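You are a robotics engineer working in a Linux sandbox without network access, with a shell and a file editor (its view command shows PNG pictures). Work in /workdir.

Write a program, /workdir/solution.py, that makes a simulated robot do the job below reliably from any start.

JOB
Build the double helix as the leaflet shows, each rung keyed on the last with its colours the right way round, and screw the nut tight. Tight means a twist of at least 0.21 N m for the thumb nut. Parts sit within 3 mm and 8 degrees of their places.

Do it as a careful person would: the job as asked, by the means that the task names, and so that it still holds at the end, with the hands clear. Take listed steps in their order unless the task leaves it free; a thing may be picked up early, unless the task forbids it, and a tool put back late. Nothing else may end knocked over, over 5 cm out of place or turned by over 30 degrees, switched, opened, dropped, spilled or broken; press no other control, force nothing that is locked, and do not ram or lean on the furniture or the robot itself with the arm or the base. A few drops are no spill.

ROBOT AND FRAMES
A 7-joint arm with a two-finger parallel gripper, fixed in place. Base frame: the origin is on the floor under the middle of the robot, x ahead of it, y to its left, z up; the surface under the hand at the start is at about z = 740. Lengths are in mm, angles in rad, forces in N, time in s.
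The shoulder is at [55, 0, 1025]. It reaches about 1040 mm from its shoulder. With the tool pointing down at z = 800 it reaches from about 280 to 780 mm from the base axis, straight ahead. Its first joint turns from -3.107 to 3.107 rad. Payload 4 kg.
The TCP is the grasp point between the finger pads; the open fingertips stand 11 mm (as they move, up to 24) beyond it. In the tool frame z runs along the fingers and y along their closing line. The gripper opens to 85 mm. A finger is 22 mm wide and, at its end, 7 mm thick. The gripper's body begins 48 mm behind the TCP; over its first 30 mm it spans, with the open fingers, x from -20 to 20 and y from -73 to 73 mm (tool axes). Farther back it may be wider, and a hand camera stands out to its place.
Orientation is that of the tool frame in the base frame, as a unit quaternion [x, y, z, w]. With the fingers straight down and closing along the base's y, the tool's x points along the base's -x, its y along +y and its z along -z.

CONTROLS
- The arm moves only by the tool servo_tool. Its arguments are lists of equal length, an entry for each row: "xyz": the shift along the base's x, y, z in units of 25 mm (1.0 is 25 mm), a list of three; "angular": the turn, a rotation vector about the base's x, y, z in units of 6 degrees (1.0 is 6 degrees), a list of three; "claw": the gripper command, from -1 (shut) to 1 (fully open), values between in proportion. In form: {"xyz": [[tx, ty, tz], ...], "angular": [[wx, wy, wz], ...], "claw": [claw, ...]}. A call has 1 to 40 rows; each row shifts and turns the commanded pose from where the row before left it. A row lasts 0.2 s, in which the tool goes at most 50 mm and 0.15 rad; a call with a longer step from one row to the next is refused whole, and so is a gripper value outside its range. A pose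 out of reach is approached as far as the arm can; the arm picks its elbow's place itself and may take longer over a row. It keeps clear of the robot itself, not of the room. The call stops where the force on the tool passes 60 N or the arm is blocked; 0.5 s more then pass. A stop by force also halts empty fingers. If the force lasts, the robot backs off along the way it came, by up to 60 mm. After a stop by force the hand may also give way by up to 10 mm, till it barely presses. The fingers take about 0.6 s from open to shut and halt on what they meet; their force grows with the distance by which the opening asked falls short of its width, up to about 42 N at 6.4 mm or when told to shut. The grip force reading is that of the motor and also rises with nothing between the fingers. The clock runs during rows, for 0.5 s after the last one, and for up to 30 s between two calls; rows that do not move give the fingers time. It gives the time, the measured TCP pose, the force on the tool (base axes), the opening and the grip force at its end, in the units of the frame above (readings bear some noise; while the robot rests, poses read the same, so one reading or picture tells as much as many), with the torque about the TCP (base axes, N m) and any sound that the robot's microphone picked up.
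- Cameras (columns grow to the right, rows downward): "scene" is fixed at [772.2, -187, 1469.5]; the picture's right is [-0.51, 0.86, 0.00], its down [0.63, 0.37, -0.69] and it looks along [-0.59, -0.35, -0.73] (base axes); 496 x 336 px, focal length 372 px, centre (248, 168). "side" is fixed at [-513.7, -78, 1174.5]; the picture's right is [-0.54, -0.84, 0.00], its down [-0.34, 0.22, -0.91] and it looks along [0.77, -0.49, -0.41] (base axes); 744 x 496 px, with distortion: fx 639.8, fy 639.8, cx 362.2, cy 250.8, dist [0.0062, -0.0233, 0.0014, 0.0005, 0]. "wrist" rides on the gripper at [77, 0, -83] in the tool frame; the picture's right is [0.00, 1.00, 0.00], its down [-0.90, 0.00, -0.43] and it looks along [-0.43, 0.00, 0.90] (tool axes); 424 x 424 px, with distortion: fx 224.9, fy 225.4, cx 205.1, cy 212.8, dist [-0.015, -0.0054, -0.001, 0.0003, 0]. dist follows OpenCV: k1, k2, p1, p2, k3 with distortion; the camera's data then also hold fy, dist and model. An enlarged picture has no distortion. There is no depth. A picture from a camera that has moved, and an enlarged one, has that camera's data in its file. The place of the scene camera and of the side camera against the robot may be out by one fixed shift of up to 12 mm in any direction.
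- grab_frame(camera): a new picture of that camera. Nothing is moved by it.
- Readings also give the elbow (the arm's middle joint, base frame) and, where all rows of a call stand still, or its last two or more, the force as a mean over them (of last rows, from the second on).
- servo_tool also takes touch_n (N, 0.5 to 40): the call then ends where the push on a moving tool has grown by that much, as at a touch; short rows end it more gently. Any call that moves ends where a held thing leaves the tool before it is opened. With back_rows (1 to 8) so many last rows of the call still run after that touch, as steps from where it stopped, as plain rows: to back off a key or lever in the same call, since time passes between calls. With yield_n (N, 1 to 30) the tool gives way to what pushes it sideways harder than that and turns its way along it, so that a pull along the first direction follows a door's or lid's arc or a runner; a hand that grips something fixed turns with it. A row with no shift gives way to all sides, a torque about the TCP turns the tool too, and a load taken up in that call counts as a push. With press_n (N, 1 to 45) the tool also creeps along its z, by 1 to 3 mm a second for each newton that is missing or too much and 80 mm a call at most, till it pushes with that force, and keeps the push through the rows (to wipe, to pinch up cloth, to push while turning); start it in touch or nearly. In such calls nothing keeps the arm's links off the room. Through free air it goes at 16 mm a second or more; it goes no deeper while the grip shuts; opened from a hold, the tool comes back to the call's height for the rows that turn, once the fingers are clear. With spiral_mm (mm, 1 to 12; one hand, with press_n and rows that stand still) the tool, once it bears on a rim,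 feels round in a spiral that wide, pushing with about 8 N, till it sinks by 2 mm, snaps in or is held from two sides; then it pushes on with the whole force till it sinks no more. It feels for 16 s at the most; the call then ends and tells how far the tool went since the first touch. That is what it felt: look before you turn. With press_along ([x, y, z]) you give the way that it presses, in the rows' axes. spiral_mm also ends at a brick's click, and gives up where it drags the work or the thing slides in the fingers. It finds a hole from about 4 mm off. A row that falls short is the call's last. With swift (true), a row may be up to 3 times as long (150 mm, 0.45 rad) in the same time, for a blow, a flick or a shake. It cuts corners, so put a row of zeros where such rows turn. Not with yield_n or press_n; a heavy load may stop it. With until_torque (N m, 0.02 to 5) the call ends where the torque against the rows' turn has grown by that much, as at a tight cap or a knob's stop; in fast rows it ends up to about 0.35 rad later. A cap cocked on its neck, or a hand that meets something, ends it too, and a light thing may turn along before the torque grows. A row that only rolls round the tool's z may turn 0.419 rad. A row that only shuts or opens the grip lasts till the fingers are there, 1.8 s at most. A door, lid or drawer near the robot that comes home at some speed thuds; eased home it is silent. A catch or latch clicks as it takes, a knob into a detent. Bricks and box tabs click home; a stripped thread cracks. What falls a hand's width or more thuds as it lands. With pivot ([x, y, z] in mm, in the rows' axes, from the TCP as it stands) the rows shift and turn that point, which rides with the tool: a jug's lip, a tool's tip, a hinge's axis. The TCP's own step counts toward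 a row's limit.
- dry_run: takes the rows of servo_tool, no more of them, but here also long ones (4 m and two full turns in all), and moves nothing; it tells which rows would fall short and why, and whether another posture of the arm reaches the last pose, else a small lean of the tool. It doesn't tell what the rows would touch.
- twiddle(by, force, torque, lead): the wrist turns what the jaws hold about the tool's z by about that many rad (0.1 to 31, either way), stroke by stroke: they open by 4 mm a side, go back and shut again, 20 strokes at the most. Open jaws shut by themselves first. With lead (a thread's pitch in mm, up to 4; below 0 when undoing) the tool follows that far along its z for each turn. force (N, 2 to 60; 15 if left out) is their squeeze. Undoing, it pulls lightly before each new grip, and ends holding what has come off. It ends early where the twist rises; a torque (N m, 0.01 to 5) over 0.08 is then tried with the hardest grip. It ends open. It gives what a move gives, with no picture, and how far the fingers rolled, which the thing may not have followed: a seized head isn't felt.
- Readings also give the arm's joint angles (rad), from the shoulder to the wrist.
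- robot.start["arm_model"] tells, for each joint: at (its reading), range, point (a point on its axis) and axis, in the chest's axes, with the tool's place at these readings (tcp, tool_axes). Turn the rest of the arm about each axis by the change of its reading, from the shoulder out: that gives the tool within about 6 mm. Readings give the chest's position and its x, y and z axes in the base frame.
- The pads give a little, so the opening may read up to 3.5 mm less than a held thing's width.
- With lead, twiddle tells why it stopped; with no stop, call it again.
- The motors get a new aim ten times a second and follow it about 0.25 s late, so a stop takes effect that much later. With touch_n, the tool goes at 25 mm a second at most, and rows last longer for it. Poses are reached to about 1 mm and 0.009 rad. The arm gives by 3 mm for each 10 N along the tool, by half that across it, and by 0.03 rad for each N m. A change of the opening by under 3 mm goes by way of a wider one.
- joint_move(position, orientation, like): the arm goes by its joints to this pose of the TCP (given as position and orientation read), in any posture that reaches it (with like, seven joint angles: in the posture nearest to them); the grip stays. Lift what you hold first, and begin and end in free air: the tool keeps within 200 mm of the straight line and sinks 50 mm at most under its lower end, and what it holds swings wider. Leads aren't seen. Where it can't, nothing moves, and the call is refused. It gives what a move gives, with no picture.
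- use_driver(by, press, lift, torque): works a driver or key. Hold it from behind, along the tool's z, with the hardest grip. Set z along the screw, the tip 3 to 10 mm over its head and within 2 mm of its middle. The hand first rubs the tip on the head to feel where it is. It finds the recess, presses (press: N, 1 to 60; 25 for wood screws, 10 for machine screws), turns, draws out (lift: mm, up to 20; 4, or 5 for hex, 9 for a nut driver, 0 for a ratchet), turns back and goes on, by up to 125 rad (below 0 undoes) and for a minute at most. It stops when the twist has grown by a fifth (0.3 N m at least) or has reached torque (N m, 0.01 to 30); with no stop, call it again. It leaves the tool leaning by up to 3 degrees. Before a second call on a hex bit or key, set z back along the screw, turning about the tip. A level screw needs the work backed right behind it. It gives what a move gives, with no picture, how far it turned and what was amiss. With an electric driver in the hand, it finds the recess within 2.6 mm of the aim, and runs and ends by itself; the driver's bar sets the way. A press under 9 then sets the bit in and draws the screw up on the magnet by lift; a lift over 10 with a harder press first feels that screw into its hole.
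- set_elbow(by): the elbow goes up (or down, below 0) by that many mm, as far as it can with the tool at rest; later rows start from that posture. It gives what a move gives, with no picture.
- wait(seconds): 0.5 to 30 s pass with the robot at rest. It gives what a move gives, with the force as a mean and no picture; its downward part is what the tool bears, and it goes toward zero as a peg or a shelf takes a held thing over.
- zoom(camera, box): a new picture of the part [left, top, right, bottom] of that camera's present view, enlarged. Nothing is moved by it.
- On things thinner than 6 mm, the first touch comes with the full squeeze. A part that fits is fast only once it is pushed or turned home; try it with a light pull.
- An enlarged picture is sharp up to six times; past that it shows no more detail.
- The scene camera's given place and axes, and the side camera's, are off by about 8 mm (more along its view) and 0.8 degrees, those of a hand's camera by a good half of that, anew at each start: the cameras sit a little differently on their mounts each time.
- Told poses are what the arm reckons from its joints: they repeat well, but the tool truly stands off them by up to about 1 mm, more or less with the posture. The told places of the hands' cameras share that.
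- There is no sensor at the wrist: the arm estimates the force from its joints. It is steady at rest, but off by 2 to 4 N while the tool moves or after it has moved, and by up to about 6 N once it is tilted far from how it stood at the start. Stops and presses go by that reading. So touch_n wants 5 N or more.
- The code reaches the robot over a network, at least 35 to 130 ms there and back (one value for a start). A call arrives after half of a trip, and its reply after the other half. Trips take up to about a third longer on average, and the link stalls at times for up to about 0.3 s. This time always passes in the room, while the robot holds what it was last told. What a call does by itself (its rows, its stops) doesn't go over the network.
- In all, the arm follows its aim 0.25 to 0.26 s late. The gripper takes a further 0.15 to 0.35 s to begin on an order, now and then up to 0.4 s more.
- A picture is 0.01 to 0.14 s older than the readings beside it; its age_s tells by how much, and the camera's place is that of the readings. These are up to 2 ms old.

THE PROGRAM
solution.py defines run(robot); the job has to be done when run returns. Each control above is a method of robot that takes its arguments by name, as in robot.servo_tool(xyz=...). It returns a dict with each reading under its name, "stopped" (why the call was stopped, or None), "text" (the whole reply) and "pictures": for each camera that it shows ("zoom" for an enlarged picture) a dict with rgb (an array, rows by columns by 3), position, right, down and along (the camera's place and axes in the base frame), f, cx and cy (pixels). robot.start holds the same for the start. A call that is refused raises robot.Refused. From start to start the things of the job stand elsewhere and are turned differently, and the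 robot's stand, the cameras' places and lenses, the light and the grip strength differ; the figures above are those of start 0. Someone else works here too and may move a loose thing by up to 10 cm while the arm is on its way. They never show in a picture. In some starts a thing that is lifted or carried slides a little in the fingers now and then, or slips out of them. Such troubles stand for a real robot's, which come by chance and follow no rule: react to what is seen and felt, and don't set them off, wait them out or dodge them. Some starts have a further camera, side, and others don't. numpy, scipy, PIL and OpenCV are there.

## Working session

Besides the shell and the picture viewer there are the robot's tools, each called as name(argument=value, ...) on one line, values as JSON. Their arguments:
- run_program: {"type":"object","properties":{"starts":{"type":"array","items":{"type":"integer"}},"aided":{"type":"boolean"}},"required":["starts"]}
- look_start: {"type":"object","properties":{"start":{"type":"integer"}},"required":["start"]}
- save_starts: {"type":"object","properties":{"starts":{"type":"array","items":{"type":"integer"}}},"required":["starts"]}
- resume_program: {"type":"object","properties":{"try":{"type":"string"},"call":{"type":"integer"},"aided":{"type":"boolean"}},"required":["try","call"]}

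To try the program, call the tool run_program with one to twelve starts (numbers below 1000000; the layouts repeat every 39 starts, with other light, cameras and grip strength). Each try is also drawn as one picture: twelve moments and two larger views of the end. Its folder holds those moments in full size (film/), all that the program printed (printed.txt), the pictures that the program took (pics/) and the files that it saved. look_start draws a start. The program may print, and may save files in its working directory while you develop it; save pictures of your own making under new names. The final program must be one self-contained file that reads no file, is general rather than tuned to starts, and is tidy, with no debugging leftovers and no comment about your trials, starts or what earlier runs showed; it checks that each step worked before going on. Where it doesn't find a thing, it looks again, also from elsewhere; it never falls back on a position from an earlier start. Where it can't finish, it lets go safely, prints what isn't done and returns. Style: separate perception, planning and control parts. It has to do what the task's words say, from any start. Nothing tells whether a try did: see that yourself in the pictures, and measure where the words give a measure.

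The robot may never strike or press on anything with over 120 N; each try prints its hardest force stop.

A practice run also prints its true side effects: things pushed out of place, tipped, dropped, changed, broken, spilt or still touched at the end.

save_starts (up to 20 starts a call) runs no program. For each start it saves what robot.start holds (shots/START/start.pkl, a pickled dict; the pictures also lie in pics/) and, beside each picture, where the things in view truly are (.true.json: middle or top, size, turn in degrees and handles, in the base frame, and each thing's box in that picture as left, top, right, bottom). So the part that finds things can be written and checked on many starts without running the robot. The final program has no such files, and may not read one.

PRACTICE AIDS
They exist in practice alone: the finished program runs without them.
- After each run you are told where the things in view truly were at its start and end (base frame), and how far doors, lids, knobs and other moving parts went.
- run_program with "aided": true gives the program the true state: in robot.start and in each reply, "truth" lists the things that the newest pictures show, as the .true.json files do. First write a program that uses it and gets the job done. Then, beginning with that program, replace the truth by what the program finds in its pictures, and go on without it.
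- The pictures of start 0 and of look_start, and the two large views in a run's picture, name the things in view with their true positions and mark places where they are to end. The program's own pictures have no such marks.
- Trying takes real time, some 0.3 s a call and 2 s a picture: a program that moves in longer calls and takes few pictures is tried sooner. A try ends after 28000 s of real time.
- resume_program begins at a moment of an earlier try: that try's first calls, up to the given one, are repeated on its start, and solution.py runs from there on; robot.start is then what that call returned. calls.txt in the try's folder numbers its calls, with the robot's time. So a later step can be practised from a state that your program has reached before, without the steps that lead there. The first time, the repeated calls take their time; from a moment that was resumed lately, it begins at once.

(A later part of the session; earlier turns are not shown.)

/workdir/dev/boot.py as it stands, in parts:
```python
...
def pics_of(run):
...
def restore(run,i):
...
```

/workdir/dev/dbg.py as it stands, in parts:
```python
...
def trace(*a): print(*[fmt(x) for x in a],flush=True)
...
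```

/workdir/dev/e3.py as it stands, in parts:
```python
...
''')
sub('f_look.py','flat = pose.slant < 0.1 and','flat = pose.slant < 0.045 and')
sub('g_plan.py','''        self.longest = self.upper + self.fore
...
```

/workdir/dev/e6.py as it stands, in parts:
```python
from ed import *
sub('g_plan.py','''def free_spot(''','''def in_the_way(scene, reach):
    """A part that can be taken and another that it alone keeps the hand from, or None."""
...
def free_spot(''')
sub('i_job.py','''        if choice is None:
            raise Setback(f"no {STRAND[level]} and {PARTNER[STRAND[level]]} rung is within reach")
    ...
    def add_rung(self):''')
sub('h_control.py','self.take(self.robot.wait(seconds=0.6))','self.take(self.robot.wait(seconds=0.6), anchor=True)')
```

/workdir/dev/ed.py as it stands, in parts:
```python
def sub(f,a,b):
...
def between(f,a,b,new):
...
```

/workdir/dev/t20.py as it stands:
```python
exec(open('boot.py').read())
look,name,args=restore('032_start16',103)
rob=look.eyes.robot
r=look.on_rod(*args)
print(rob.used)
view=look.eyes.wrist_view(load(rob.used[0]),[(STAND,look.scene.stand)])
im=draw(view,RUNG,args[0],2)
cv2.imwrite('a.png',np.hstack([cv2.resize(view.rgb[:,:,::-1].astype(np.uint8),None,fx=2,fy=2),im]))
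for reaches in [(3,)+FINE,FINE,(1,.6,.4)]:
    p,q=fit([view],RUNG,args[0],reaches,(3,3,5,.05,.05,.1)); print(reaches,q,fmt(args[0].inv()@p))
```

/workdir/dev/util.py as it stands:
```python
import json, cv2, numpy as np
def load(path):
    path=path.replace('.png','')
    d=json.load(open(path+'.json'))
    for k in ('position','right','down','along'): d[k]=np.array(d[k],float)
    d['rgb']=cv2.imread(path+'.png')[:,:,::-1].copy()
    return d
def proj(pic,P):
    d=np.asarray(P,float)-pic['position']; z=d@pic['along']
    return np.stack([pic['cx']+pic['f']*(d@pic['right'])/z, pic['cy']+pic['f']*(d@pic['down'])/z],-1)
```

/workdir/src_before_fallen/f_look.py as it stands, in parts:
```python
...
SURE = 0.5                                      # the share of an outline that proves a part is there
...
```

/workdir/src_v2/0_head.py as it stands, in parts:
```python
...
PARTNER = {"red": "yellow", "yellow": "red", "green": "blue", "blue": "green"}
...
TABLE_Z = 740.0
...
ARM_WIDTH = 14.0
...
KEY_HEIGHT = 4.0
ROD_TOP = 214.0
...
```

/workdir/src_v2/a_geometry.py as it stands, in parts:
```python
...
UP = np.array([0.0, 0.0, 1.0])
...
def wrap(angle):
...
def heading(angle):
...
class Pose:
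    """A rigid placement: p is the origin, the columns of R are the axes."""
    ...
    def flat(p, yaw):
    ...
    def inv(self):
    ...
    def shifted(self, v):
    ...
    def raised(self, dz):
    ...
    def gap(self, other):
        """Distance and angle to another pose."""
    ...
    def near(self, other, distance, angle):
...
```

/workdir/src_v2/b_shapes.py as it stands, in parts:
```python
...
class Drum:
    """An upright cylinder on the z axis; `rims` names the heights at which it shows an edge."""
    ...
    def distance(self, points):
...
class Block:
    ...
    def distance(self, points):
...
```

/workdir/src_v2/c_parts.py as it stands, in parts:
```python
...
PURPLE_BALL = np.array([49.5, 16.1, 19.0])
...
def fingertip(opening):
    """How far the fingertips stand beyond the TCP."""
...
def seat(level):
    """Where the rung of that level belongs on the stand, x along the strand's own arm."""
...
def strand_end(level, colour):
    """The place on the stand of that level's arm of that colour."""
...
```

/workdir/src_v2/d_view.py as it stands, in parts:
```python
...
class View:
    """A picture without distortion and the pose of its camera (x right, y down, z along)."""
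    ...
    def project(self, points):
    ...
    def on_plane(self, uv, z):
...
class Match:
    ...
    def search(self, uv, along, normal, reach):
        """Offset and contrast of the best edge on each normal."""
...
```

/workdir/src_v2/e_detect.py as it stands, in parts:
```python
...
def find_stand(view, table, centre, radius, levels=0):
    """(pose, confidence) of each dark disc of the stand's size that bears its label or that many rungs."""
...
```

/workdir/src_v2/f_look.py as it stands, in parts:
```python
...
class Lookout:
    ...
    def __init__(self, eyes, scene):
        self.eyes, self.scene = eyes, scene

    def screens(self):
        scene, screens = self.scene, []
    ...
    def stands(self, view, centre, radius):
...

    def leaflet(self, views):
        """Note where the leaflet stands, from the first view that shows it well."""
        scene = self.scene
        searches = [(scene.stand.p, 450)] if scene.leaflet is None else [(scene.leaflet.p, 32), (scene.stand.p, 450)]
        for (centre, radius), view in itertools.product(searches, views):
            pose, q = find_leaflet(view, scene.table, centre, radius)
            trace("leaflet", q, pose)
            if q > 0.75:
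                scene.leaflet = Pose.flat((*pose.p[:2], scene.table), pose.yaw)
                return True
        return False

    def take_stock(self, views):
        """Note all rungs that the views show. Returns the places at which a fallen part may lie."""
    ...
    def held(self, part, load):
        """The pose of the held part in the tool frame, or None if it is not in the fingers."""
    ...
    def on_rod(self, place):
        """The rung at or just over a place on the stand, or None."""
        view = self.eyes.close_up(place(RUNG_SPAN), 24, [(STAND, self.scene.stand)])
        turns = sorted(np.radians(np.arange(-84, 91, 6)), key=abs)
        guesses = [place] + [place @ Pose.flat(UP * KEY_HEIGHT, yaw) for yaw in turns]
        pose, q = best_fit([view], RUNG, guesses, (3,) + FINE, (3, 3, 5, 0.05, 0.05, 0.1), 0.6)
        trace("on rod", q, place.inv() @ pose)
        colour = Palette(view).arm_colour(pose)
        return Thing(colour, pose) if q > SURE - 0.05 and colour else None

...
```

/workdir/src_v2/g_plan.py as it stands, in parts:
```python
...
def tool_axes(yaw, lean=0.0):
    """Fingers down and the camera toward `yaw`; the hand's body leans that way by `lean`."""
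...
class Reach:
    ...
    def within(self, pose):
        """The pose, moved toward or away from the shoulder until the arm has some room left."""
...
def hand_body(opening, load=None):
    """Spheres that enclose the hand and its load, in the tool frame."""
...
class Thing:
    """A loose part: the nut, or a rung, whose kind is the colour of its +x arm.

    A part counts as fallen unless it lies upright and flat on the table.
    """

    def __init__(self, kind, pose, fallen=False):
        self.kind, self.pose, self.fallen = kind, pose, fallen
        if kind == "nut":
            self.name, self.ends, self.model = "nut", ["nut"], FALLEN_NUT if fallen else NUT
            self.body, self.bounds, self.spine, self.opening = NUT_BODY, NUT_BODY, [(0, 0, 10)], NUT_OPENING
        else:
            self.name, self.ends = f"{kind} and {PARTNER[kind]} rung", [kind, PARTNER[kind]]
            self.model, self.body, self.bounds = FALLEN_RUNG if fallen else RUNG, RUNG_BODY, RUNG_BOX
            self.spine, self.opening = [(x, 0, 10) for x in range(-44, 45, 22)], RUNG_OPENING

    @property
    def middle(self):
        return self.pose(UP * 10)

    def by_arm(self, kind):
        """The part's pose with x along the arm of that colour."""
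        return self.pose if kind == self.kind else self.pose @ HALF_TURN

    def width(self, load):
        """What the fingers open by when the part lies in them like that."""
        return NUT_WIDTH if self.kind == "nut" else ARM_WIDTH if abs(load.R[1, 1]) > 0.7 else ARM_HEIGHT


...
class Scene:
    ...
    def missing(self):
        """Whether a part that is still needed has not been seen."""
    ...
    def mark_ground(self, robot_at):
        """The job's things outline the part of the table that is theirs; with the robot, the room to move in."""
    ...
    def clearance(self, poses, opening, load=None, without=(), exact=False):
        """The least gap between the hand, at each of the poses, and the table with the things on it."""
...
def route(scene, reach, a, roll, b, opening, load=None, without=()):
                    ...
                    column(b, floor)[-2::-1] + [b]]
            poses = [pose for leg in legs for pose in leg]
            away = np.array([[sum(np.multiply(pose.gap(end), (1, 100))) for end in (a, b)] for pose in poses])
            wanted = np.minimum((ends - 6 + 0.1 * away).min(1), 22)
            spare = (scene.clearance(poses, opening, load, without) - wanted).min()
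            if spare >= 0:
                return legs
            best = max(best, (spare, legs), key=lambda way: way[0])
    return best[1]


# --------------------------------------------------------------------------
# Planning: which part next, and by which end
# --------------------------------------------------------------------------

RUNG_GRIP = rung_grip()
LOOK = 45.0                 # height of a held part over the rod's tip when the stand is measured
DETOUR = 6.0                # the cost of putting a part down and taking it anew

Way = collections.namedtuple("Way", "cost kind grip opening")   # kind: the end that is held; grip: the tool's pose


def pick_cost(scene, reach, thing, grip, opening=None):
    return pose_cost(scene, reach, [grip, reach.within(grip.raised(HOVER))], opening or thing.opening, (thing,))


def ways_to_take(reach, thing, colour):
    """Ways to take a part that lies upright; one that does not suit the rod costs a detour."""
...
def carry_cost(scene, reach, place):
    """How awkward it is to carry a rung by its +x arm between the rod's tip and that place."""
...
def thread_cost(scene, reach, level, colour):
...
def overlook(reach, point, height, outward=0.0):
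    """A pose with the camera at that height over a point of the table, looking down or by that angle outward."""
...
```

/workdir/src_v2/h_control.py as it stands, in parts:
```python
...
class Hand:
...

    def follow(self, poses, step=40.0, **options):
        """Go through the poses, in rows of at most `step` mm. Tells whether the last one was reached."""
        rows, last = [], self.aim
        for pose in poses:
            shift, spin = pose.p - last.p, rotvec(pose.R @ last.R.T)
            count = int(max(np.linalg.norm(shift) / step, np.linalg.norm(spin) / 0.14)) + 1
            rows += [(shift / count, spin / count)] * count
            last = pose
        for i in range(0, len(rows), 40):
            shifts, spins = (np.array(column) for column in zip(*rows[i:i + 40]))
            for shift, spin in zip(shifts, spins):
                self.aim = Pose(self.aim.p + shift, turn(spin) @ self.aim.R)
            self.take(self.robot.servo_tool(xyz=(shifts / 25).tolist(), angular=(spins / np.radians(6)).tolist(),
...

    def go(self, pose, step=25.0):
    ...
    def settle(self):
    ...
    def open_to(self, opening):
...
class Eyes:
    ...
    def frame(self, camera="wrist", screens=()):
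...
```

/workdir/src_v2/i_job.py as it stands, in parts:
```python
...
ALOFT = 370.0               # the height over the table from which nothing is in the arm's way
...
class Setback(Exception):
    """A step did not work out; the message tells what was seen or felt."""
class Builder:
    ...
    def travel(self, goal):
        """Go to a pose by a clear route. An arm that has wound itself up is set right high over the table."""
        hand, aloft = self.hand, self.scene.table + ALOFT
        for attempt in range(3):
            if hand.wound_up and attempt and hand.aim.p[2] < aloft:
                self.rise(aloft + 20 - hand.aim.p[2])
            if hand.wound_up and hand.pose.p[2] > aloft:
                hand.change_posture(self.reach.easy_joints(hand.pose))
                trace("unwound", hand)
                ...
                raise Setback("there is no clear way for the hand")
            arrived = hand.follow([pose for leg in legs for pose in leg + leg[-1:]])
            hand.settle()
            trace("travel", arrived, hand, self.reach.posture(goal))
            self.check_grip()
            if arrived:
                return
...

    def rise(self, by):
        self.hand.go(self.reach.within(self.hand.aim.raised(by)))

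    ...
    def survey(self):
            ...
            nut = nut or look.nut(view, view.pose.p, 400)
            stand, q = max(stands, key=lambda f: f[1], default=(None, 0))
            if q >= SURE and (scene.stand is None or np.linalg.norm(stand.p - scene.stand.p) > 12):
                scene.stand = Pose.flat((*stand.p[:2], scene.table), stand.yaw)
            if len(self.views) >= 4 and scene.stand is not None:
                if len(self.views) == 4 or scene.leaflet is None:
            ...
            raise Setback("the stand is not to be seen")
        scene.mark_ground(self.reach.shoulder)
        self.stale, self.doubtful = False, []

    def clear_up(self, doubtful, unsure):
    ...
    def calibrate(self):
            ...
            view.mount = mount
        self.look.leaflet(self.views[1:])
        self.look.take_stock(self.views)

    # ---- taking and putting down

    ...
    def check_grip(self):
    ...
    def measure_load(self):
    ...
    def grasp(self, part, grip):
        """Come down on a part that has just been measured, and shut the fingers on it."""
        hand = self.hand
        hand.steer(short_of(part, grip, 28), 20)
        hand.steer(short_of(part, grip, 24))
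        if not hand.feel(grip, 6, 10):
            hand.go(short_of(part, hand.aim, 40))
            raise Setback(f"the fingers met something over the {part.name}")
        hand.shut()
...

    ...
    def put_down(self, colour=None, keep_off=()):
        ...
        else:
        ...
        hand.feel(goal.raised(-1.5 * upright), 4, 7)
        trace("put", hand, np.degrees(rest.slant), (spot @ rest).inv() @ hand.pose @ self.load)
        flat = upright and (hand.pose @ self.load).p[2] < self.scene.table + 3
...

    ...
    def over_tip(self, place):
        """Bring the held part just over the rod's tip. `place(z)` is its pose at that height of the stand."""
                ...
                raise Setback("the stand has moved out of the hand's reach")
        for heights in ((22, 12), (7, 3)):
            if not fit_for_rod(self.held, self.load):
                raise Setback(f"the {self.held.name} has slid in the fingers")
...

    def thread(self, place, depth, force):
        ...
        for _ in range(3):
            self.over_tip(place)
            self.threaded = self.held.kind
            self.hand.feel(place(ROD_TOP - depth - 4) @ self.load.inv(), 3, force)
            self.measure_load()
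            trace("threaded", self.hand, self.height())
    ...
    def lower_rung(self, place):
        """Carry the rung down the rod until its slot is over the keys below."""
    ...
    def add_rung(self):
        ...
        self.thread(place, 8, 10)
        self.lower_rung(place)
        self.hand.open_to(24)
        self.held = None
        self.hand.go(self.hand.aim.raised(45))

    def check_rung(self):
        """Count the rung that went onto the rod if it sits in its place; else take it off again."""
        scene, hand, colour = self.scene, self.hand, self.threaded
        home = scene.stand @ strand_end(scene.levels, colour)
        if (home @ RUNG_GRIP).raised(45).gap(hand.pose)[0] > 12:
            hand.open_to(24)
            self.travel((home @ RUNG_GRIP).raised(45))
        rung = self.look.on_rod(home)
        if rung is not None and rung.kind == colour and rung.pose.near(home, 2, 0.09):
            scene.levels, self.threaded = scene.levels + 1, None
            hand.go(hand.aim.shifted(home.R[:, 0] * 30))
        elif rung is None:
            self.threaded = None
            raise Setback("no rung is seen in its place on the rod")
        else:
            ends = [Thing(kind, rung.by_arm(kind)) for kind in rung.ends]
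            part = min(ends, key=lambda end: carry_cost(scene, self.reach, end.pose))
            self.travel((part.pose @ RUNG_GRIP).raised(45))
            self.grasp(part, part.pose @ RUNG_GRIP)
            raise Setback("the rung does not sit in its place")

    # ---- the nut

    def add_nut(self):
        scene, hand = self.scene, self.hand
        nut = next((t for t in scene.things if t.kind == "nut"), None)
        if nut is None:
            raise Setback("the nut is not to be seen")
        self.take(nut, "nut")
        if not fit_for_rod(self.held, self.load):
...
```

View /workdir/dev/a.png

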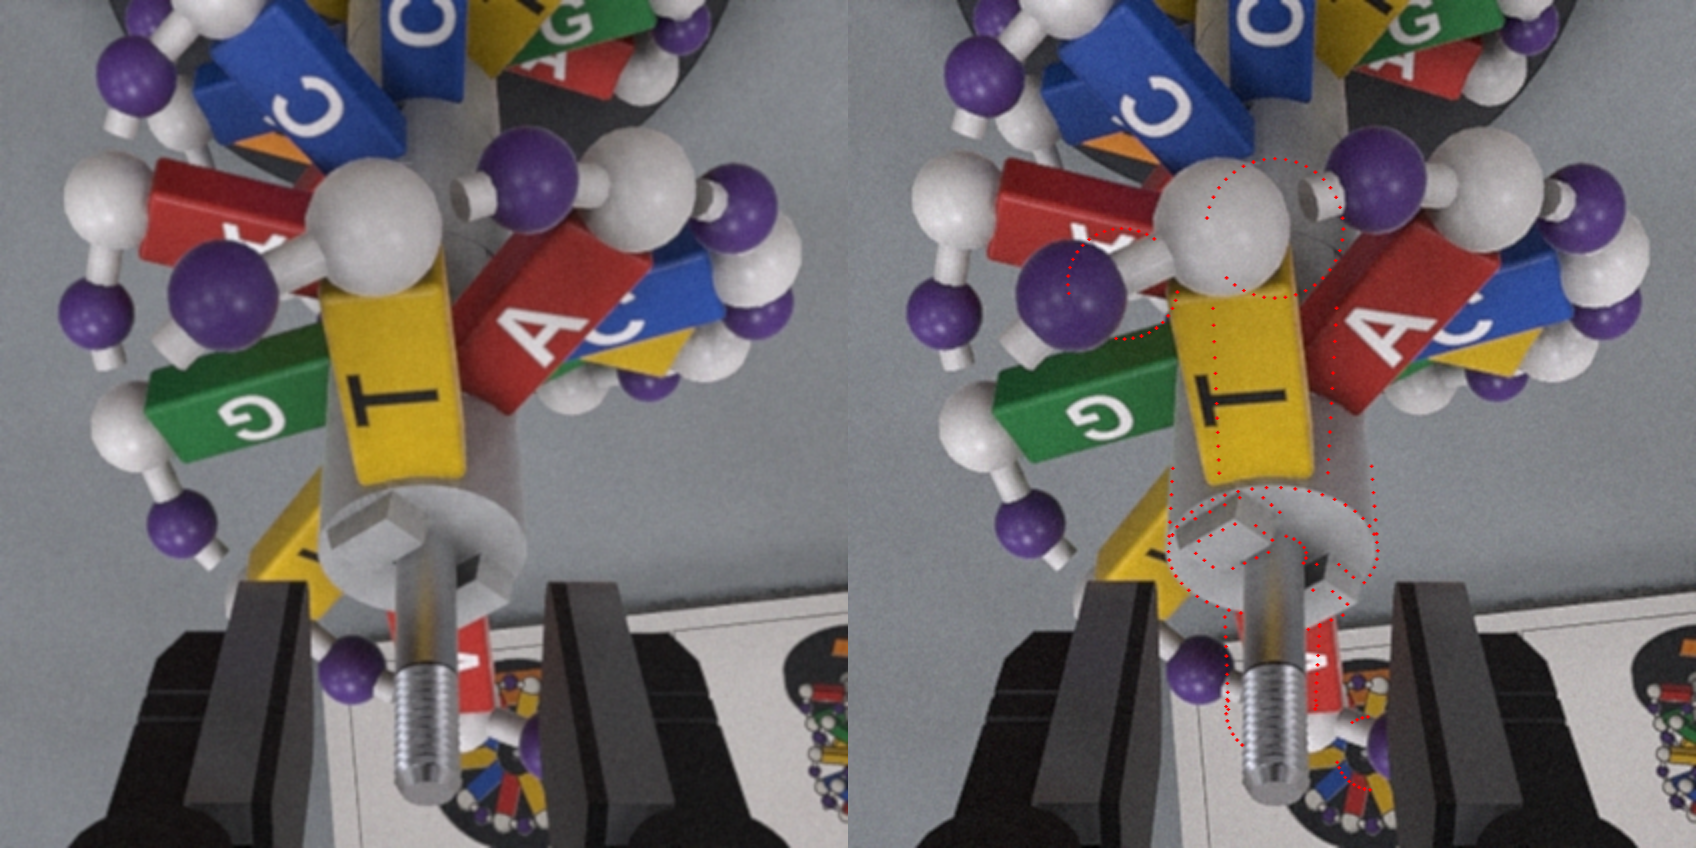

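```bash
cd /workdir/dev && cat > t21.py <<'E'
exec(open('boot.py').read())
look,name,args=restore('032_start16',102)
rob=look.eyes.robot
load_=look.held(*args)
print(rob.used)
a=cv2.imread(rob.used[0])
look2,name,args2=restore('032_start16',92)
print(name)
rob2=look2.eyes.robot
r=getattr(look2,name)(*args2)
b=cv2.imread(rob2.used[0])
cv2.imwrite('a.png',cv2.resize(np.hstack([a,b]),None,fx=1.6,fy=1.6))
for L in (load_,r):
  for op in (14,19,24):
    print(op,[ (L(PURPLE_BALL)).round(1)], fingertip(op))
E
python t20.py >/dev/null; python t21.py; sed -n 170,180p ../runs/032_start16/printed.txt | cut -c1-150
```

```text
held 0.80 <-20.4 0.2 39.9|0.0 23.8 -0.0>
['/workdir/runs/032_start16/pics/408_zoom.png']
held
held 0.82 <-20.5 0.2 38.4|-0.1 20.0 0.2>
14 [array([ 17.3, -15.9,   2.6])] 23.906666666666666
19 [array([ 17.3, -15.9,   2.6])] 23.64
24 [array([ 17.3, -15.9,   2.6])] 23.315
14 [array([ 19.5, -15.9,   3.6])] 23.906666666666666
19 [array([ 19.5, -15.9,   3.6])] 23.64
24 [array([ 19.5, -15.9,   3.6])] 23.315
top rung 0.82 <-0.7 -0.3 0.2|0.0 0.0 0.1>
#89 held held 0.89 <-21.1 -0.1 38.2|-0.2 19.9 0.2>
over tip t416 <248.4 -439.0 985.8|0.6 20.0 27.2> e[-0.3  0.  -0.2] F[2.1, 0.3, 2.5] o14.1 j[-1.4  0.6 -0.8  1.5  0.8  1.5  1. ]  ['stops so far: 1, th
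#90 held held 0.90 <-20.2 0.1 38.2|-0.2 20.0 0.2>
threaded t418 <249.2 -439.1 971.0|0.1 20.2 27.1> e[ 0.  -0.1 -0.2] F[0.8, -0.3, 3.7] o14.1 j[-1.4  0.6 -0.8  1.5  0.8  1.4  0.9]  ['stops so far: 1, t
slide t420 <248.7 -439.3 921.5|0.1 20.2 27.1> e[ 0.2 -0.1 -0.9] F[0.0, 0.6, 2.3] o14.1 j[-1.4  0.7 -0.8  1.6  0.8  1.3  0.9]  ['stops so far: 1, the h
#91 held held 0.83 <-20.8 0.1 38.0|0.1 20.0 0.1>
#92 held held 0.82 <-20.5 0.2 38.4|-0.1 20.0 0.2>
seat t423 <248.8 -438.7 913.9|-0.1 20.3 26.9> e[-0.   0.2  1.9] F[-0.1, 0.2, 6.7] o14.1 j[-1.4  0.7 -0.8  1.6  0.8  1.3  0.8]  ['stops so far: 1, the 
#93 on_rod on rod 0.89 <-0.2 0.5 -0.2|0.2 0.0 0.0>
level 8 yellow <-6.2 -582.6 740.6|0.0 0.0 -80.7>
```

View /workdir/dev/a.png

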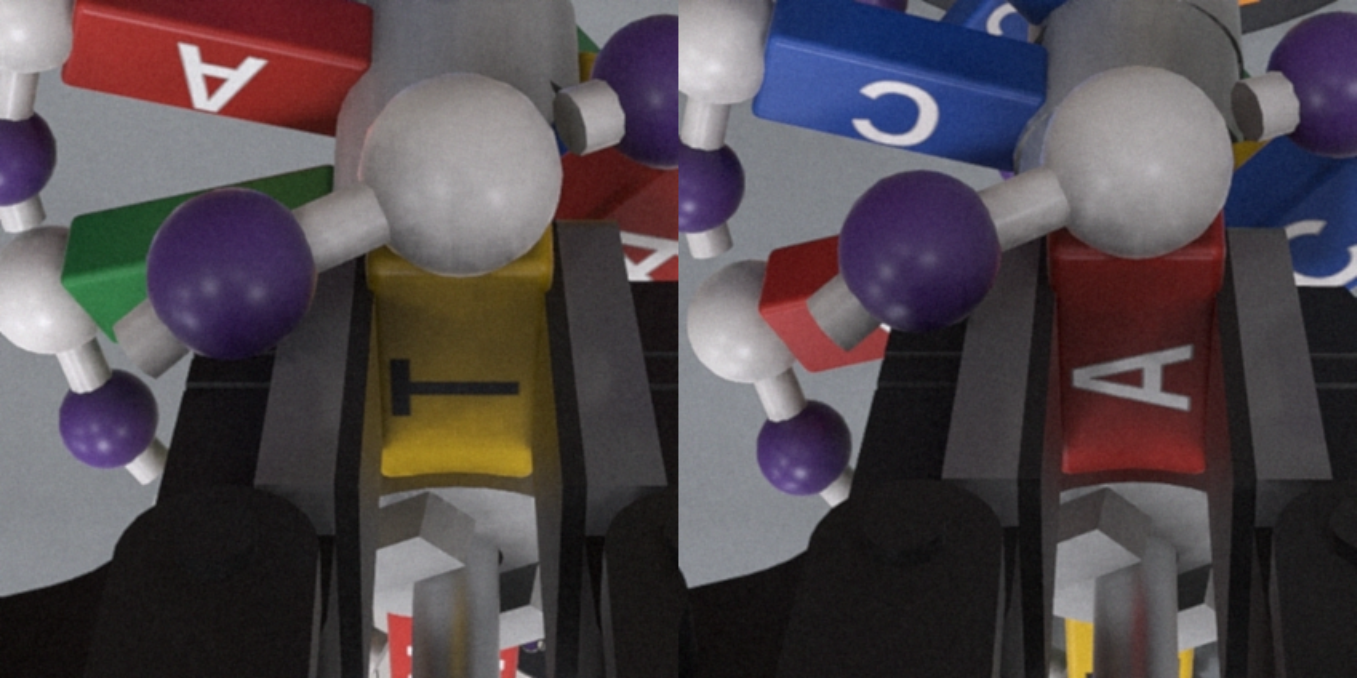

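```bash
cd /workdir && ls runs | tr '\n' ' '; echo; ls runs/032_start16/film; for d in runs/0[12][0-9]_* runs/03*; do n=$(grep -c Setback $d/printed.txt); echo "== $d $n"; awk '/ t[0-9]+ </{match($0,/ t[0-9]+ /); t=substr($0,RSTART,RLENGTH)} /Setback/{print "   ",t,$0}' $d/printed.txt | cut -c1-110 | head -4; done 2>/dev/null | grep -v " 0$" | head -90
```

```text
002_start0 003_start0 004_start0 005_start0 006_start0 007_start0 008_start0 009_start0 010_start0 011_start0 012_start0 013_start0 014_start0 015_start0 016_start0 017_start0 018_start0 019_start1 019_start2 020_start15 020_start3 020_start4 020_start5 021_start5 022_start10 022_start11 022_start12 022_start15 022_start6 022_start7 022_start8 022_start9 023_start5 024_start5 025_start5 026_start5 027_start5 028_start5 029_start5 030_start5 031_start5 032_start0 032_start13 032_start14 032_start16 032_start17 032_start18 032_start19 032_start42 
00_0s.png
01_50s.png
02_127s.png
03_214s.png
04_412s.png
05_613s.png
06_805s.png
07_946s.png
08_1236s.png
09_1480s.png
10_1751s.png
11_1844s.png
== runs/011_start0 2
     t229      raise Setback(f"the {thing.name} is not where it was seen")
     t229  <run_path>.Setback: the green and blue rung is not where it was seen
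== runs/012_start0 2
     t560      raise Setback(f"the {thing.name} is not where it was seen")
     t560  <run_path>.Setback: the nut is not where it was seen
== runs/019_start2 8
     t85  Setback: the views of the stand do not agree.
     t144  Setback: the views of the stand do not agree.
     t201  Setback: the views of the stand do not agree.
     t257  Setback: the views of the stand do not agree.
== runs/020_start15 10
     t190  Setback: the stand is not where it was.
     t740  Setback: no red and yellow rung is within reach.
     t854  Setback: no red and yellow rung is within reach.
     t960  Setback: no red and yellow rung is within reach.
== runs/020_start3 4
     t100  Setback: the fingers have closed: the red and yellow rung is out of them.
     t169  Setback: the fingers have closed: the red and yellow rung is out of them.
     t496  Setback: the fingers have closed: the red and yellow rung is out of them.
     t591  Setback: the fingers have closed: the yellow and red rung is out of them.
== runs/020_start4 2
     t275  Setback: the fingers have closed: the blue and green rung is out of them.
     t508  Setback: the fingers have closed: the green and blue rung is out of them.
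== runs/022_start12 1
     t313  Setback: the red and yellow rung is not where it was seen.
== runs/022_start7 2
     t141  Setback: the green and blue rung has slid in the fingers.
     t196  Setback: the fingers did not close on the green and blue rung.
== runs/022_start9 1
     t131  Setback: the fingers did not close on the green and blue rung.
== runs/025_start5 6
     t268  Setback there is no room to lay the nut down
     t268      raise Setback(f"there is no room to lay the {part.name} down")
     t268  <run_path>.Setback: there is no room to lay the nut down
     t268      print('Setback',e); b.free_hand()
== runs/026_start5 4
     t266  Setback the nut is not as it was seen
     t317  Setback the nut is not as it was seen
     t368  Setback the nut is not as it was seen
     t420  Setback the nut is not as it was seen
== runs/028_start5 8
     t1558  Setback the hand did not get where it was sent
     t1607  Setback the hand did not get where it was sent
     t1656  Setback the hand did not get where it was sent
     t1706  Setback the hand did not get where it was sent
== runs/029_start5 13
     t620  Setback: no way of taking the nut holds at a closer look.
     t742  Setback: no way of taking the nut holds at a closer look.
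     t893  Setback: no way of taking the nut holds at a closer look.
     t1090  Setback: no way of taking the nut holds at a closer look.
== runs/030_start5 13
     t1630  Setback: no red and yellow rung is within reach.
     t1659  Setback: no red and yellow rung is within reach.
     t1679  Setback: no red and yellow rung is within reach.
     t1699  Setback: no red and yellow rung is within reach.
== runs/032_start0 1
     t407  Setback: the red and yellow rung is not as it was seen.
== runs/032_start13 2
     t466  Setback: the fingers have closed: the green and blue rung is out of them.
     t502  Setback: the green and blue rung is not as it was seen.
== runs/032_start16 13
     t480  Setback: no rung is seen in its place on the rod.
     t591  Setback: no red and yellow rung is within reach.
     t700  Setback: no red and yellow rung is within reach.
     t808  Setback: no red and yellow rung is within reach.
== runs/032_start17 2
     t122  Setback: the fingers did not close on the green and blue rung.
     t515  Setback: the blue and green rung has slid in the fingers.
== runs/032_start18 1
     t203  Setback: the fingers have closed: the blue and green rung is out of them.
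== runs/032_start42 2
     t166  Setback: the fingers have closed: the yellow and red rung is out of them.
     t468  Setback: the red and yellow rung is not as it was seen.
```

```bash
cd /workdir && python - <<'E'
import glob,re
for d in sorted(glob.glob('runs/*')):
    try: L=open(d+'/printed.txt').read().split('\n')
    except: continue
    last=None;t=0
    for l in L:
        m=re.search(r' t(\d+) <',l)
        if m:t=int(m.group(1))
        m=re.search(r'(?:^|\s)stand [\d.]+ [\d.]+ <([-\d.]+) ([-\d.]+) [-\d.]+\|\S+ \S+ ([-\d.]+)>',l)
        if m:
            p=[float(x) for x in m.groups()]
            if last and (abs(p[0]-last[0])+abs(p[1]-last[1])>20): print(d,lt,t,last,p)
            last=p;lt=t
E
```

```text
runs/020_start15 175 190 [140.1, -689.6, 91.0] [172.4, -742.3, 91.7]
runs/020_start15 350 365 [171.9, -742.1, 91.7] [159.0, -646.8, 89.8]
runs/022_start15 79 88 [140.3, -687.1, 90.9] [134.3, -650.8, 88.1]
runs/032_start16 62 121 [224.7, -414.5, -69.5] [220.3, -453.8, -45.3]
```

```bash
cd /workdir/dev && cat > t22.py <<'E'
exec(open('boot.py').read())
import re,os
look,name,args=restore('032_start16',8)
sc=look.scene
pose=Pose((167.7,-562.3,844.5),tool_axes(np.radians(62.9),np.radians(15.7)))
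sc.things=[]
print('old',sc.clearance([pose],30,without=('table',)))
sc.stand=Pose.flat((220.3,-453.8,740.6),0)
print('new',sc.clearance([pose],30,without=('table',)))
for d in sorted(glob.glob('/workdir/runs/032*'))+sorted(glob.glob('/workdir/runs/022*')):
    run=os.path.basename(d)
    try: sn=pickle.load(open(d+'/snaps.pkl','rb'))
    except: continue
    files=pics_of(run)
    out=[]
    for i,f in enumerate(files):
        if 'scene' in f:
            s=min([x for x in sn if x['stand'][0]=='P'],key=lambda x:abs(x['pic']-i))
            v=View(load(f)); t0=time.time()
            found=find_stand(v,740,s['stand'][1],220,s['levels'])
            out.append('L%d '%s['levels']+' '.join('%.2f %s'%(q,(p.p-s['stand'][1]).round()) for p,q in found)+' %.2fs'%(time.time()-t0))
    print(run,' | '.join(out[:6]))
E
python t22.py
```

```text
old [29.36]
new [-9.49]
032_start0 L0 0.90 [ 13.  -5. -28.] 0.19s | L0 0.85 [ 16.  -3. -24.] 0.16s | L7 0.89 [ 17.   6. -21.] 0.34s
032_start13 L0 0.90 [  6.  -8. -17.] 0.16s | L0 0.89 [  6.  -8. -17.] 0.16s | L9 0.49 [-9. -0. -9.] 0.13s | L9 0.47 [-8.  0. -8.] 0.14s | L9 0.52 [-8.  0. -8.] 0.13s | L9 0.51 [-11.   1.  -6.] 0.13s
032_start14 L0 0.84 [ 9. -1. -9.] 0.10s | L0 0.85 [ 9. -1. -9.] 0.18s
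032_start16 L0 0.88 [-2. 12. -7.] 0.16s | L0 0.88 [-2. 12. -7.] 0.16s | L8 0.84 [ 3.  4. -7.] 0.19s | L8 0.85 [ 3.  4. -6.] 0.20s | L8 0.85 [ 4.  4. -6.] 0.20s | L8 0.85 [ 3.  4. -6.] 0.21s
032_start17 L0 0.90 [ -2. -13.  -7.] 0.11s | L0 0.87 [ -2. -13.  -6.] 0.23s | L1 0.93 [ -5. -16.  -6.] 0.11s | L9 0.92 [ -6. -15.  -4.] 0.18s
032_start18 L0 0.85 [27. -7. -8.] 0.28s | L0 0.81 [28. -7. -7.] 0.15s | L3 0.76 [25. -3. -4.] 0.31s
032_start19 L0 0.91 [ 6.  4. -6.] 0.10s | L0 0.90 [ 6.  4. -6.] 0.11s
032_start42 L0 0.90 [  6. -15. -11.] 0.10s | L0 0.89 [  6. -15. -11.] 0.23s | L2 0.92 [  6. -15. -10.] 0.20s | L8 0.91 [  7. -15.  -8.] 0.21s | L8 0.91 [  7. -15.  -8.] 0.23s
022_start10 L0 0.91 [  0.  17. -12.] 0.10s | L0 0.92 [  0.  17. -12.] 0.11s
022_start11 L0 0.88 [  7. -27. -24.] 0.28s | L0 0.60 [ -7. -19.  -3.] 0.24s
022_start12 L0 0.84 [-21.   1. -16.] 0.11s | L0 0.84 [-22.   1. -15.] 0.11s | L5 0.49 [-3. 11. -6.] 0.12s
022_start15 L0 0.89 [ 6. -2. -3.] 0.11s | L0 0.87 [ 6. -2. -3.] 0.11s
022_start6 L0 0.82 [-4. 22. -3.] 0.15s | L0 0.83 [-4. 22. -3.] 0.24s
022_start7 L0 0.90 [ 7. -3. -7.] 0.11s | L0 0.89 [ 7. -3. -8.] 0.17s | L1 0.90 [ 7. -4. -7.] 0.23s | L1 0.90 [ 7. -4. -7.] 0.18s
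022_start8 L0 0.88 [ 8. -3. -9.] 0.10s | L0 0.88 [ 8. -3. -9.] 0.11s
022_start9 L0 0.93 [ 3.  2. -6.] 0.11s | L0 0.93 [ 3.  2. -6.] 0.10s | L1 0.94 [-4.  3. -5.] 0.19s
```

```bash
cd /workdir/dev && cat ed.py && cat > e7.py <<'E'
from ed import *
# perception
sub('f_look.py','''        self.eyes, self.scene = eyes, scene
''','''        self.eyes, self.scene = eyes, scene
        self.sighted = None         # where the fixed camera last showed the stand
''')
sub('f_look.py','''    def leaflet(self, views):
''','''    def stand_has_moved(self):
        """Whether the fixed camera shows the stand elsewhere than before. The arm may hide it from there."""
        view, before = self.eyes.frame("scene"), self.sighted
        pose, q = max(self.stands(view, self.scene.stand.p, 220), key=lambda f: f[1], default=(None, 0))
        if q > SURE:
            self.sighted = view.on_plane(view.project(pose(UP * 12)), TABLE_Z + 12)
        trace("afar", q, None if before is None else np.linalg.norm(self.sighted - before))
        return before is not None and np.linalg.norm(self.sighted - before) > 12

    def leaflet(self, views):
''')
sub('f_look.py','''        turns = sorted(np.radians(np.arange(-84, 91, 6)), key=abs)
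        guesses = [place] + [place @ Pose.flat(UP * KEY_HEIGHT, yaw) for yaw in turns]
''','''        turns = sorted(np.radians(np.arange(-84, 91, 6)), key=abs)
        guesses = [place @ Pose.flat((0, 0, 0), 0.7 * yaw) for yaw in turns[:7]]
        guesses += [place @ Pose.flat(UP * KEY_HEIGHT, yaw) for yaw in turns]
''')
# planning
sub('g_plan.py','''    return best[1]


# --------------------------------------------------------------------------
# Planning: which part next''','''    return best[1]


def stretches(scene, legs, opening, load):
    """A route as (watch, poses) pairs. Where a stand that was moved could be met, they are short and to be watched."""
    poses = [pose for leg in legs for pose in leg + leg[-1:]]
    runs, body = [(False, [])], hand_body(opening, load)
    for pose in poses:
        watch, run = runs[-1]
        exposed = scene.stand is not None and (
            Drum(115, 0, ROD_TOP - 10).distance((scene.stand.inv() @ pose)(body.centres)) < body.radii).any()
        if exposed and (not watch or np.linalg.norm(pose.p - run[0].p) > 100):
            runs.append((True, []))
        runs[-1][1].append(pose)
    return [(watch, run) for watch, run in runs if run]


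# --------------------------------------------------------------------------
# Planning: which part next''')
# control
sub('h_control.py','''    def follow(self, poses''','''    @property
    def pushed(self):
        """Whether the last move ran into something."""
        return "force" in (self.reply["stopped"] or "") or np.linalg.norm(self.reply["force"]) > 15

    def follow(self, poses''')
between('i_job.py','''            arrived = hand.follow([pose for leg in legs''','''            hand.settle()
            trace("travel"''','''            arrived = self.pass_along(stretches(self.scene, legs, hand.opening, load))
''')
sub('i_job.py','''    def rise(self, by):
''','''    def pass_along(self, runs):
        """Follow a route with an eye on the stand, and back out if it has been moved or the hand meets something."""
        hand, passed = self.hand, [self.hand.pose]
        for watch, poses in runs:
            if watch and self.look.stand_has_moved():
                self.back_out([], "the stand has been moved")
            passed += poses
            if not hand.follow(poses):
                if hand.pushed:
                    here = np.argmin([pose.gap(hand.pose)[0] for pose in passed])
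                    self.back_out(passed[:here][::-1][:4], "the hand met something on its way")
                return False
        return True

    def back_out(self, way_back, reason):
        """Give up a move: go back and straight up, and see where the stand is now."""
        scene, hand = self.scene, self.hand
        hand.follow(way_back, 20)
        self.rise(max(scene.table + ALOFT - hand.aim.p[2], 0))
        if scene.stand is not None and hand.pose.p[2] > scene.table + ROD_TOP + 60:
            self.travel(overlook(self.reach, scene.stand.p, 480))
            self.look.note_stand(self.look.stands(self.eyes.frame(), scene.stand.p, 220))
        raise Setback(reason)

    def rise(self, by):
''')
sub('i_job.py','''            stand, q = max(stands, key=lambda f: f[1], default=(None, 0))
            if q >= SURE and (scene.stand is None or np.linalg.norm(stand.p - scene.stand.p) > 12):
                scene.stand = Pose.flat((*stand.p[:2], scene.table), stand.yaw)
''','''            look.note_stand(stands)
''')
sub('f_look.py','''    def stand_has_moved(self):
''','''    def note_stand(self, sightings):
        """Take the best of some rough sightings for the stand's place, unless it is about where it was."""
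        scene = self.scene
        stand, q = max(sightings, key=lambda f: f[1], default=(None, 0))
        if q >= SURE and (scene.stand is None or np.linalg.norm(stand.p - scene.stand.p) > 12):
            scene.stand = Pose.flat((*stand.p[:2], scene.table), stand.yaw)

    def stand_has_moved(self):
''')
E
python e7.py; grep -n "def rise" -B3 -A6 ../src/i_job.py; grep -h "stopped in row\|stopped" ../runs/0[23]*/printed.txt | grep -o "stopped in row [0-9]*: [a-z ']*" | sed 's/row [0-9]*//' | sort | uniq -c
```

```text
def sub(f,a,b):
    f='/workdir/src/'+f; s=open(f).read(); assert s.count(a)==1,(f,s.count(a),a); open(f,'w').write(s.replace(a,b))
def between(f,a,b,new):
    f='/workdir/src/'+f; s=open(f).read(); assert s.count(a)==1,(f,s.count(a),a); i=s.index(a); j=s.index(b,i+len(a)) if b else len(s); open(f,'w').write(s[:i]+new+s[j:])
75-            self.look.note_stand(self.look.stands(self.eyes.frame(), scene.stand.p, 220))
76-        raise Setback(reason)
77-
78:    def rise(self, by):
79-        self.hand.go(self.reach.within(self.hand.aim.raised(by)))
80-
81-    # ---- finding things
82-
83-    def first_glance(self):
84-        """The bearing of the work from the shoulder, as the fixed camera shows it."""
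     46 stopped in : the force on the tool changed by as much as was asked
      3 stopped in : the force on the tool passed its limit at 
     20 stopped in : the held thing left the tool
```

```bash
cd /workdir/dev && cat > e8.py <<'E'
from ed import *
sub('f_look.py','''        self.sighted = None         # where the fixed camera last showed the stand
''','''        self.bias = None            # how far from its true place the fixed camera shows the stand
''')
between('f_look.py','''    def note_stand(self, sightings):''','''    def leaflet(self, views):''','''    def stand_from_afar(self):
        """The stand's pose as the fixed camera shows it, or None if the arm hides it."""
        scene, view = self.scene, self.eyes.frame("scene")
        pose, q = max(self.stands(view, scene.stand.p, 220), key=lambda f: f[1], default=(None, 0))
        trace("afar", q, pose and (view.on_plane(view.project(pose(UP * 12)), scene.table + 12) - scene.stand.p - (0 if self.bias is None else self.bias))[:2])
        if q < 0.6:
            return None
        return Pose.flat(view.on_plane(view.project(pose(UP * 12)), scene.table + 12) - UP * 12, pose.yaw)

    def begin_watch(self):
        """Relate the fixed camera to the wrist camera, which has just found the stand."""
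        seen = self.stand_from_afar()
        if seen is not None:
            self.bias = seen.p - self.scene.stand.p

    def stand_has_moved(self):
        """Whether the fixed camera shows the stand away from its place; if so, the new place is noted."""
        seen = None if self.bias is None else self.stand_from_afar()
        moved = seen is not None and np.linalg.norm(seen.p - self.bias - self.scene.stand.p) > 18
        if moved:
            self.scene.stand = seen.shifted(-self.bias)
        return moved

''')
sub('i_job.py','''            look.note_stand(stands)
''','''            stand, q = max(stands, key=lambda f: f[1], default=(None, 0))
            if q >= SURE and (scene.stand is None or np.linalg.norm(stand.p - scene.stand.p) > 12):
                scene.stand = Pose.flat((*stand.p[:2], scene.table), stand.yaw)
''')
between('i_job.py','''    def pass_along(self, runs):''','''    def rise(self, by):''','''    def pass_along(self, runs):
        """Follow a route with an eye on the stand; back out if it has been moved or the hand meets something."""
        hand, passed = self.hand, [self.hand.pose]
        for watch, poses in runs:
            if watch and self.look.stand_has_moved():
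                self.go_aloft()
                raise Setback("the stand has been moved")
            passed += poses
            if not hand.follow(poses):
                if not hand.pushed:
                    return False
                here = np.argmin([pose.gap(hand.pose)[0] for pose in passed])
                hand.follow(passed[:here][::-1][:4], 20)
                self.go_aloft()
                raise Setback("the hand met something on its way")
        return True

    def go_aloft(self):
        self.rise(max(self.scene.table + ALOFT + 20 - self.hand.aim.p[2], 0))

''')
sub('i_job.py','''        hand, aloft = self.hand, self.scene.table + ALOFT
        for attempt in range(3):
            if hand.wound_up and attempt and hand.aim.p[2] < aloft:
                self.rise(aloft + 20 - hand.aim.p[2])
            if hand.wound_up and hand.pose.p[2] > aloft:
''','''        hand = self.hand
        for attempt in range(3):
            if hand.wound_up and attempt:
                self.go_aloft()
            if hand.wound_up and hand.pose.p[2] > self.scene.table + ALOFT:
''')
sub('i_job.py','''        scene.mark_ground(self.reach.shoulder)
''','''        scene.mark_ground(self.reach.shoulder)
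        look.begin_watch()
''')
sub('i_job.py','''        self.look.leaflet(self.views[1:])
        self.look.take_stock(self.views)
''','''        self.look.leaflet(self.views[1:])
        self.look.take_stock(self.views)
        self.look.begin_watch()
''')
sub('h_control.py','''"force" in (self.reply["stopped"] or "")''','''"passed its limit" in (self.reply["stopped"] or "")''')
sub('i_job.py','''        trace("put", hand''','''        self.check_grip()
        trace("put", hand''')
# release, check, straighten
sub('i_job.py','''        self.lower_rung(place)
        self.hand.open_to(24)
        self.held = None
        self.hand.go(self.hand.aim.raised(45))
''','''        self.lower_rung(place)
        self.leave_rung()

    def leave_rung(self):
        """Let go on the rod. The fingers open only a little, since one of them is close to the rung's peg."""
        self.hand.open_to(ARM_WIDTH + 5)
        self.held = None
        self.hand.go(self.hand.aim.raised(45), 12)

    def find_on_rod(self):
        """The rung of the next level if it is on the rod; looked for from the end it was held by, then the other."""
        scene, hand = self.scene, self.hand
        ends = (self.threaded, PARTNER[self.threaded])
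        for colour in [c for c in ends if c == self.threaded or np.isfinite(thread_cost(scene, self.reach, scene.levels, c))]:
            over = (strand_end(scene.levels, colour) @ RUNG_GRIP).raised(45)
            if (scene.stand @ over).gap(hand.pose)[0] > 12:
                hand.open_to(24)
                self.travel(self.reach.within(scene.stand @ over.raised(ROD_TOP - seat(scene.levels).p[2])))
                self.look.stand()
                self.travel(scene.stand @ over)
            rung = self.look.on_rod(scene.stand @ strand_end(scene.levels, colour))
            if rung is not None:
                return rung
        self.threaded = None
        raise Setback("no rung is seen in its place on the rod")
''')
between('i_job.py','''    def check_rung(self):''','''    # ---- the nut''','''    def check_rung(self):
        """Count the rung that went onto the rod if it sits in its place; else set it straight or take it off."""
        scene, hand = self.scene, self.hand
        for tolerance in (0.055, 0.075, 0.11):
            rung = self.find_on_rod()
            ends = [Thing(kind, rung.by_arm(kind)) for kind in rung.ends]
            part = min(ends, key=lambda end: carry_cost(scene, self.reach, end.pose))
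            home = scene.stand @ strand_end(scene.levels, part.kind)
            seated = self.threaded in rung.ends and part.pose.near(home, 2, 0.25)
            if seated and abs(wrap(part.pose.yaw - home.yaw)) < tolerance:
                scene.levels, self.threaded = scene.levels + 1, None
                hand.go(hand.aim.shifted(30 * heading(hand.aim.yaw)))
                return
            hand.open_to(24)
            self.travel((part.pose @ RUNG_GRIP).raised(45))
            self.grasp(part, part.pose @ RUNG_GRIP)
            if not seated:
                break
            self.threaded = part.kind
            self.measure_load()
            hand.go(Pose.flat((hand.pose @ self.load).p, home.yaw) @ self.load.inv(), 3)
            self.leave_rung()
        raise Setback("the rung does not sit in its place")

''')
E
python e8.py; grep -n "def make_room" -A28 ../src/i_job.py
```

```text
366:    def make_room(self):
367-        """Move a part away that keeps the hand from the next rung."""
368-        pair, colour = in_the_way(self.scene, self.reach), STRAND[self.scene.levels]
369-        if pair is None:
370-            raise Setback(f"no {colour} and {PARTNER[colour]} rung is within reach")
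371-        blocker, thing = pair
372-        self.take(blocker, blocker.kind)
373-        self.put_down(keep_off=[(Drum(120, 0, 60), Pose(thing.middle))])
374-
375-    def add_rung(self):
376-        scene, level = self.scene, self.scene.levels
377-        choice = choose_rung(scene, self.reach)
378-        if choice is None:
379-            self.make_room()
380-            return
381-        rung, colour = choice
382-        trace("level", level, colour, rung.pose)
383-        self.take(rung, colour)
384-        if self.held.kind != colour or not fit_for_rod(self.held, self.load):
385-            self.put_down(colour)
386-            return
387-
388-        def place(z):
389-            return scene.stand @ Pose.flat(UP * z, strand_end(level, colour).yaw)
390-
391-        self.thread(place, 8, 10)
392-        self.lower_rung(place)
393-        self.leave_rung()
394-
```

```bash
cd /workdir/dev && cat > e9.py <<'E'
from ed import *
sub('i_job.py','''        if pair is None:
            raise Setback(f"no {colour}''','''        if pair is None:
            self.threaded = colour if self.scene.missing() else None
            raise Setback(f"no {colour}''')
sub('i_job.py','''        """Move a part away that keeps the hand from the next rung."""''','''        """Move a part away that keeps the hand from the next rung. One that is missing may be on the rod."""''')
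sub('i_job.py','''        if nut is None:
            raise Setback("the nut is not to be seen")''','''        if nut is None:
            self.threaded = "nut"
            raise Setback("the nut is not to be seen on the table")''')
sub('i_job.py','''            self.over_tip(place)
            self.threaded = self.held.kind
''','''            self.over_tip(place)
''')
sub('i_job.py','''        for heights in ((22, 12), (7, 3)):
''','''        self.threaded = self.held.kind
        for heights in ((22, 12), (7, 3)):
''')
sub('i_job.py','''        ends = (self.threaded, PARTNER[self.threaded])
        for colour in [c for c in ends if c == self.threaded or np.isfinite(thread_cost(scene, self.reach, scene.levels, c))]:
            over = (strand_end(scene.levels, colour) @ RUNG_GRIP).raised(45)
            if (scene.stand @ over).gap(hand.pose)[0] > 12:
''','''        for colour in (self.threaded, PARTNER[self.threaded]):
            over = (strand_end(scene.levels, colour) @ RUNG_GRIP).raised(45)
            if (scene.stand @ over).gap(hand.pose)[0] > 12:
                if np.isinf(thread_cost(scene, self.reach, scene.levels, colour)):
                    continue
''')
E
python e9.py; cd ..; dev/build.sh dev/dbg.py; cat dev/sum.sh; sed -n '/def over_tip/,/def lower_rung/p' src/i_job.py
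```

```text
#!/bin/bash
# usage: sum.sh run-prefix : the notable lines of each try
for f in /workdir/runs/$1*/printed.txt; do echo "== $f"; grep -n "Setback\|!!\|??\|^put\|^mount\|Done\|Not done\|Error\|shift stand" $f | grep -v "torque asked for" | cut -c1-${2:-200}; done
    def over_tip(self, place):
        """Bring the held part just over the rod's tip. `place(z)` is its pose at that height of the stand."""
        hand, scene = self.hand, self.scene
        for _ in range(3):
            before = scene.stand
            self.travel(self.reach.within(place(ROD_TOP + LOOK) @ self.load.inv()))
            self.measure_load()
            if self.look.stand([(self.held.model, hand.pose @ self.load)]) is None:
                raise Setback("the stand is not where it was")
            if scene.stand.gap(before)[0] < 10:
                break
            if not stand_is_workable(scene, self.reach):
                raise Setback("the stand has moved out of the hand's reach")
        self.threaded = self.held.kind
        for heights in ((22, 12), (7, 3)):
            if not fit_for_rod(self.held, self.load):
                raise Setback(f"the {self.held.name} has slid in the fingers")
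            for height in heights:
                hand.steer(place(ROD_TOP + height) @ self.load.inv())
            if height > 3:
                self.measure_load()
        trace("over tip", hand, place(ROD_TOP + 3).inv() @ hand.pose @ self.load)

    def thread(self, place, depth, force):
        """Set the held part on the rod, its underside at least `depth` below the tip."""
        for _ in range(3):
            self.over_tip(place)
            self.hand.feel(place(ROD_TOP - depth - 4) @ self.load.inv(), 3, force)
            self.measure_load()
            trace("threaded", self.hand, self.height())
            if self.height() < ROD_TOP - depth:
                return
            self.hand.go(self.hand.aim.raised(25), 10)
        raise Setback(f"the {self.held.name} does not go onto the rod")

    # ---- the rungs

    def lower_rung(self, place):
```

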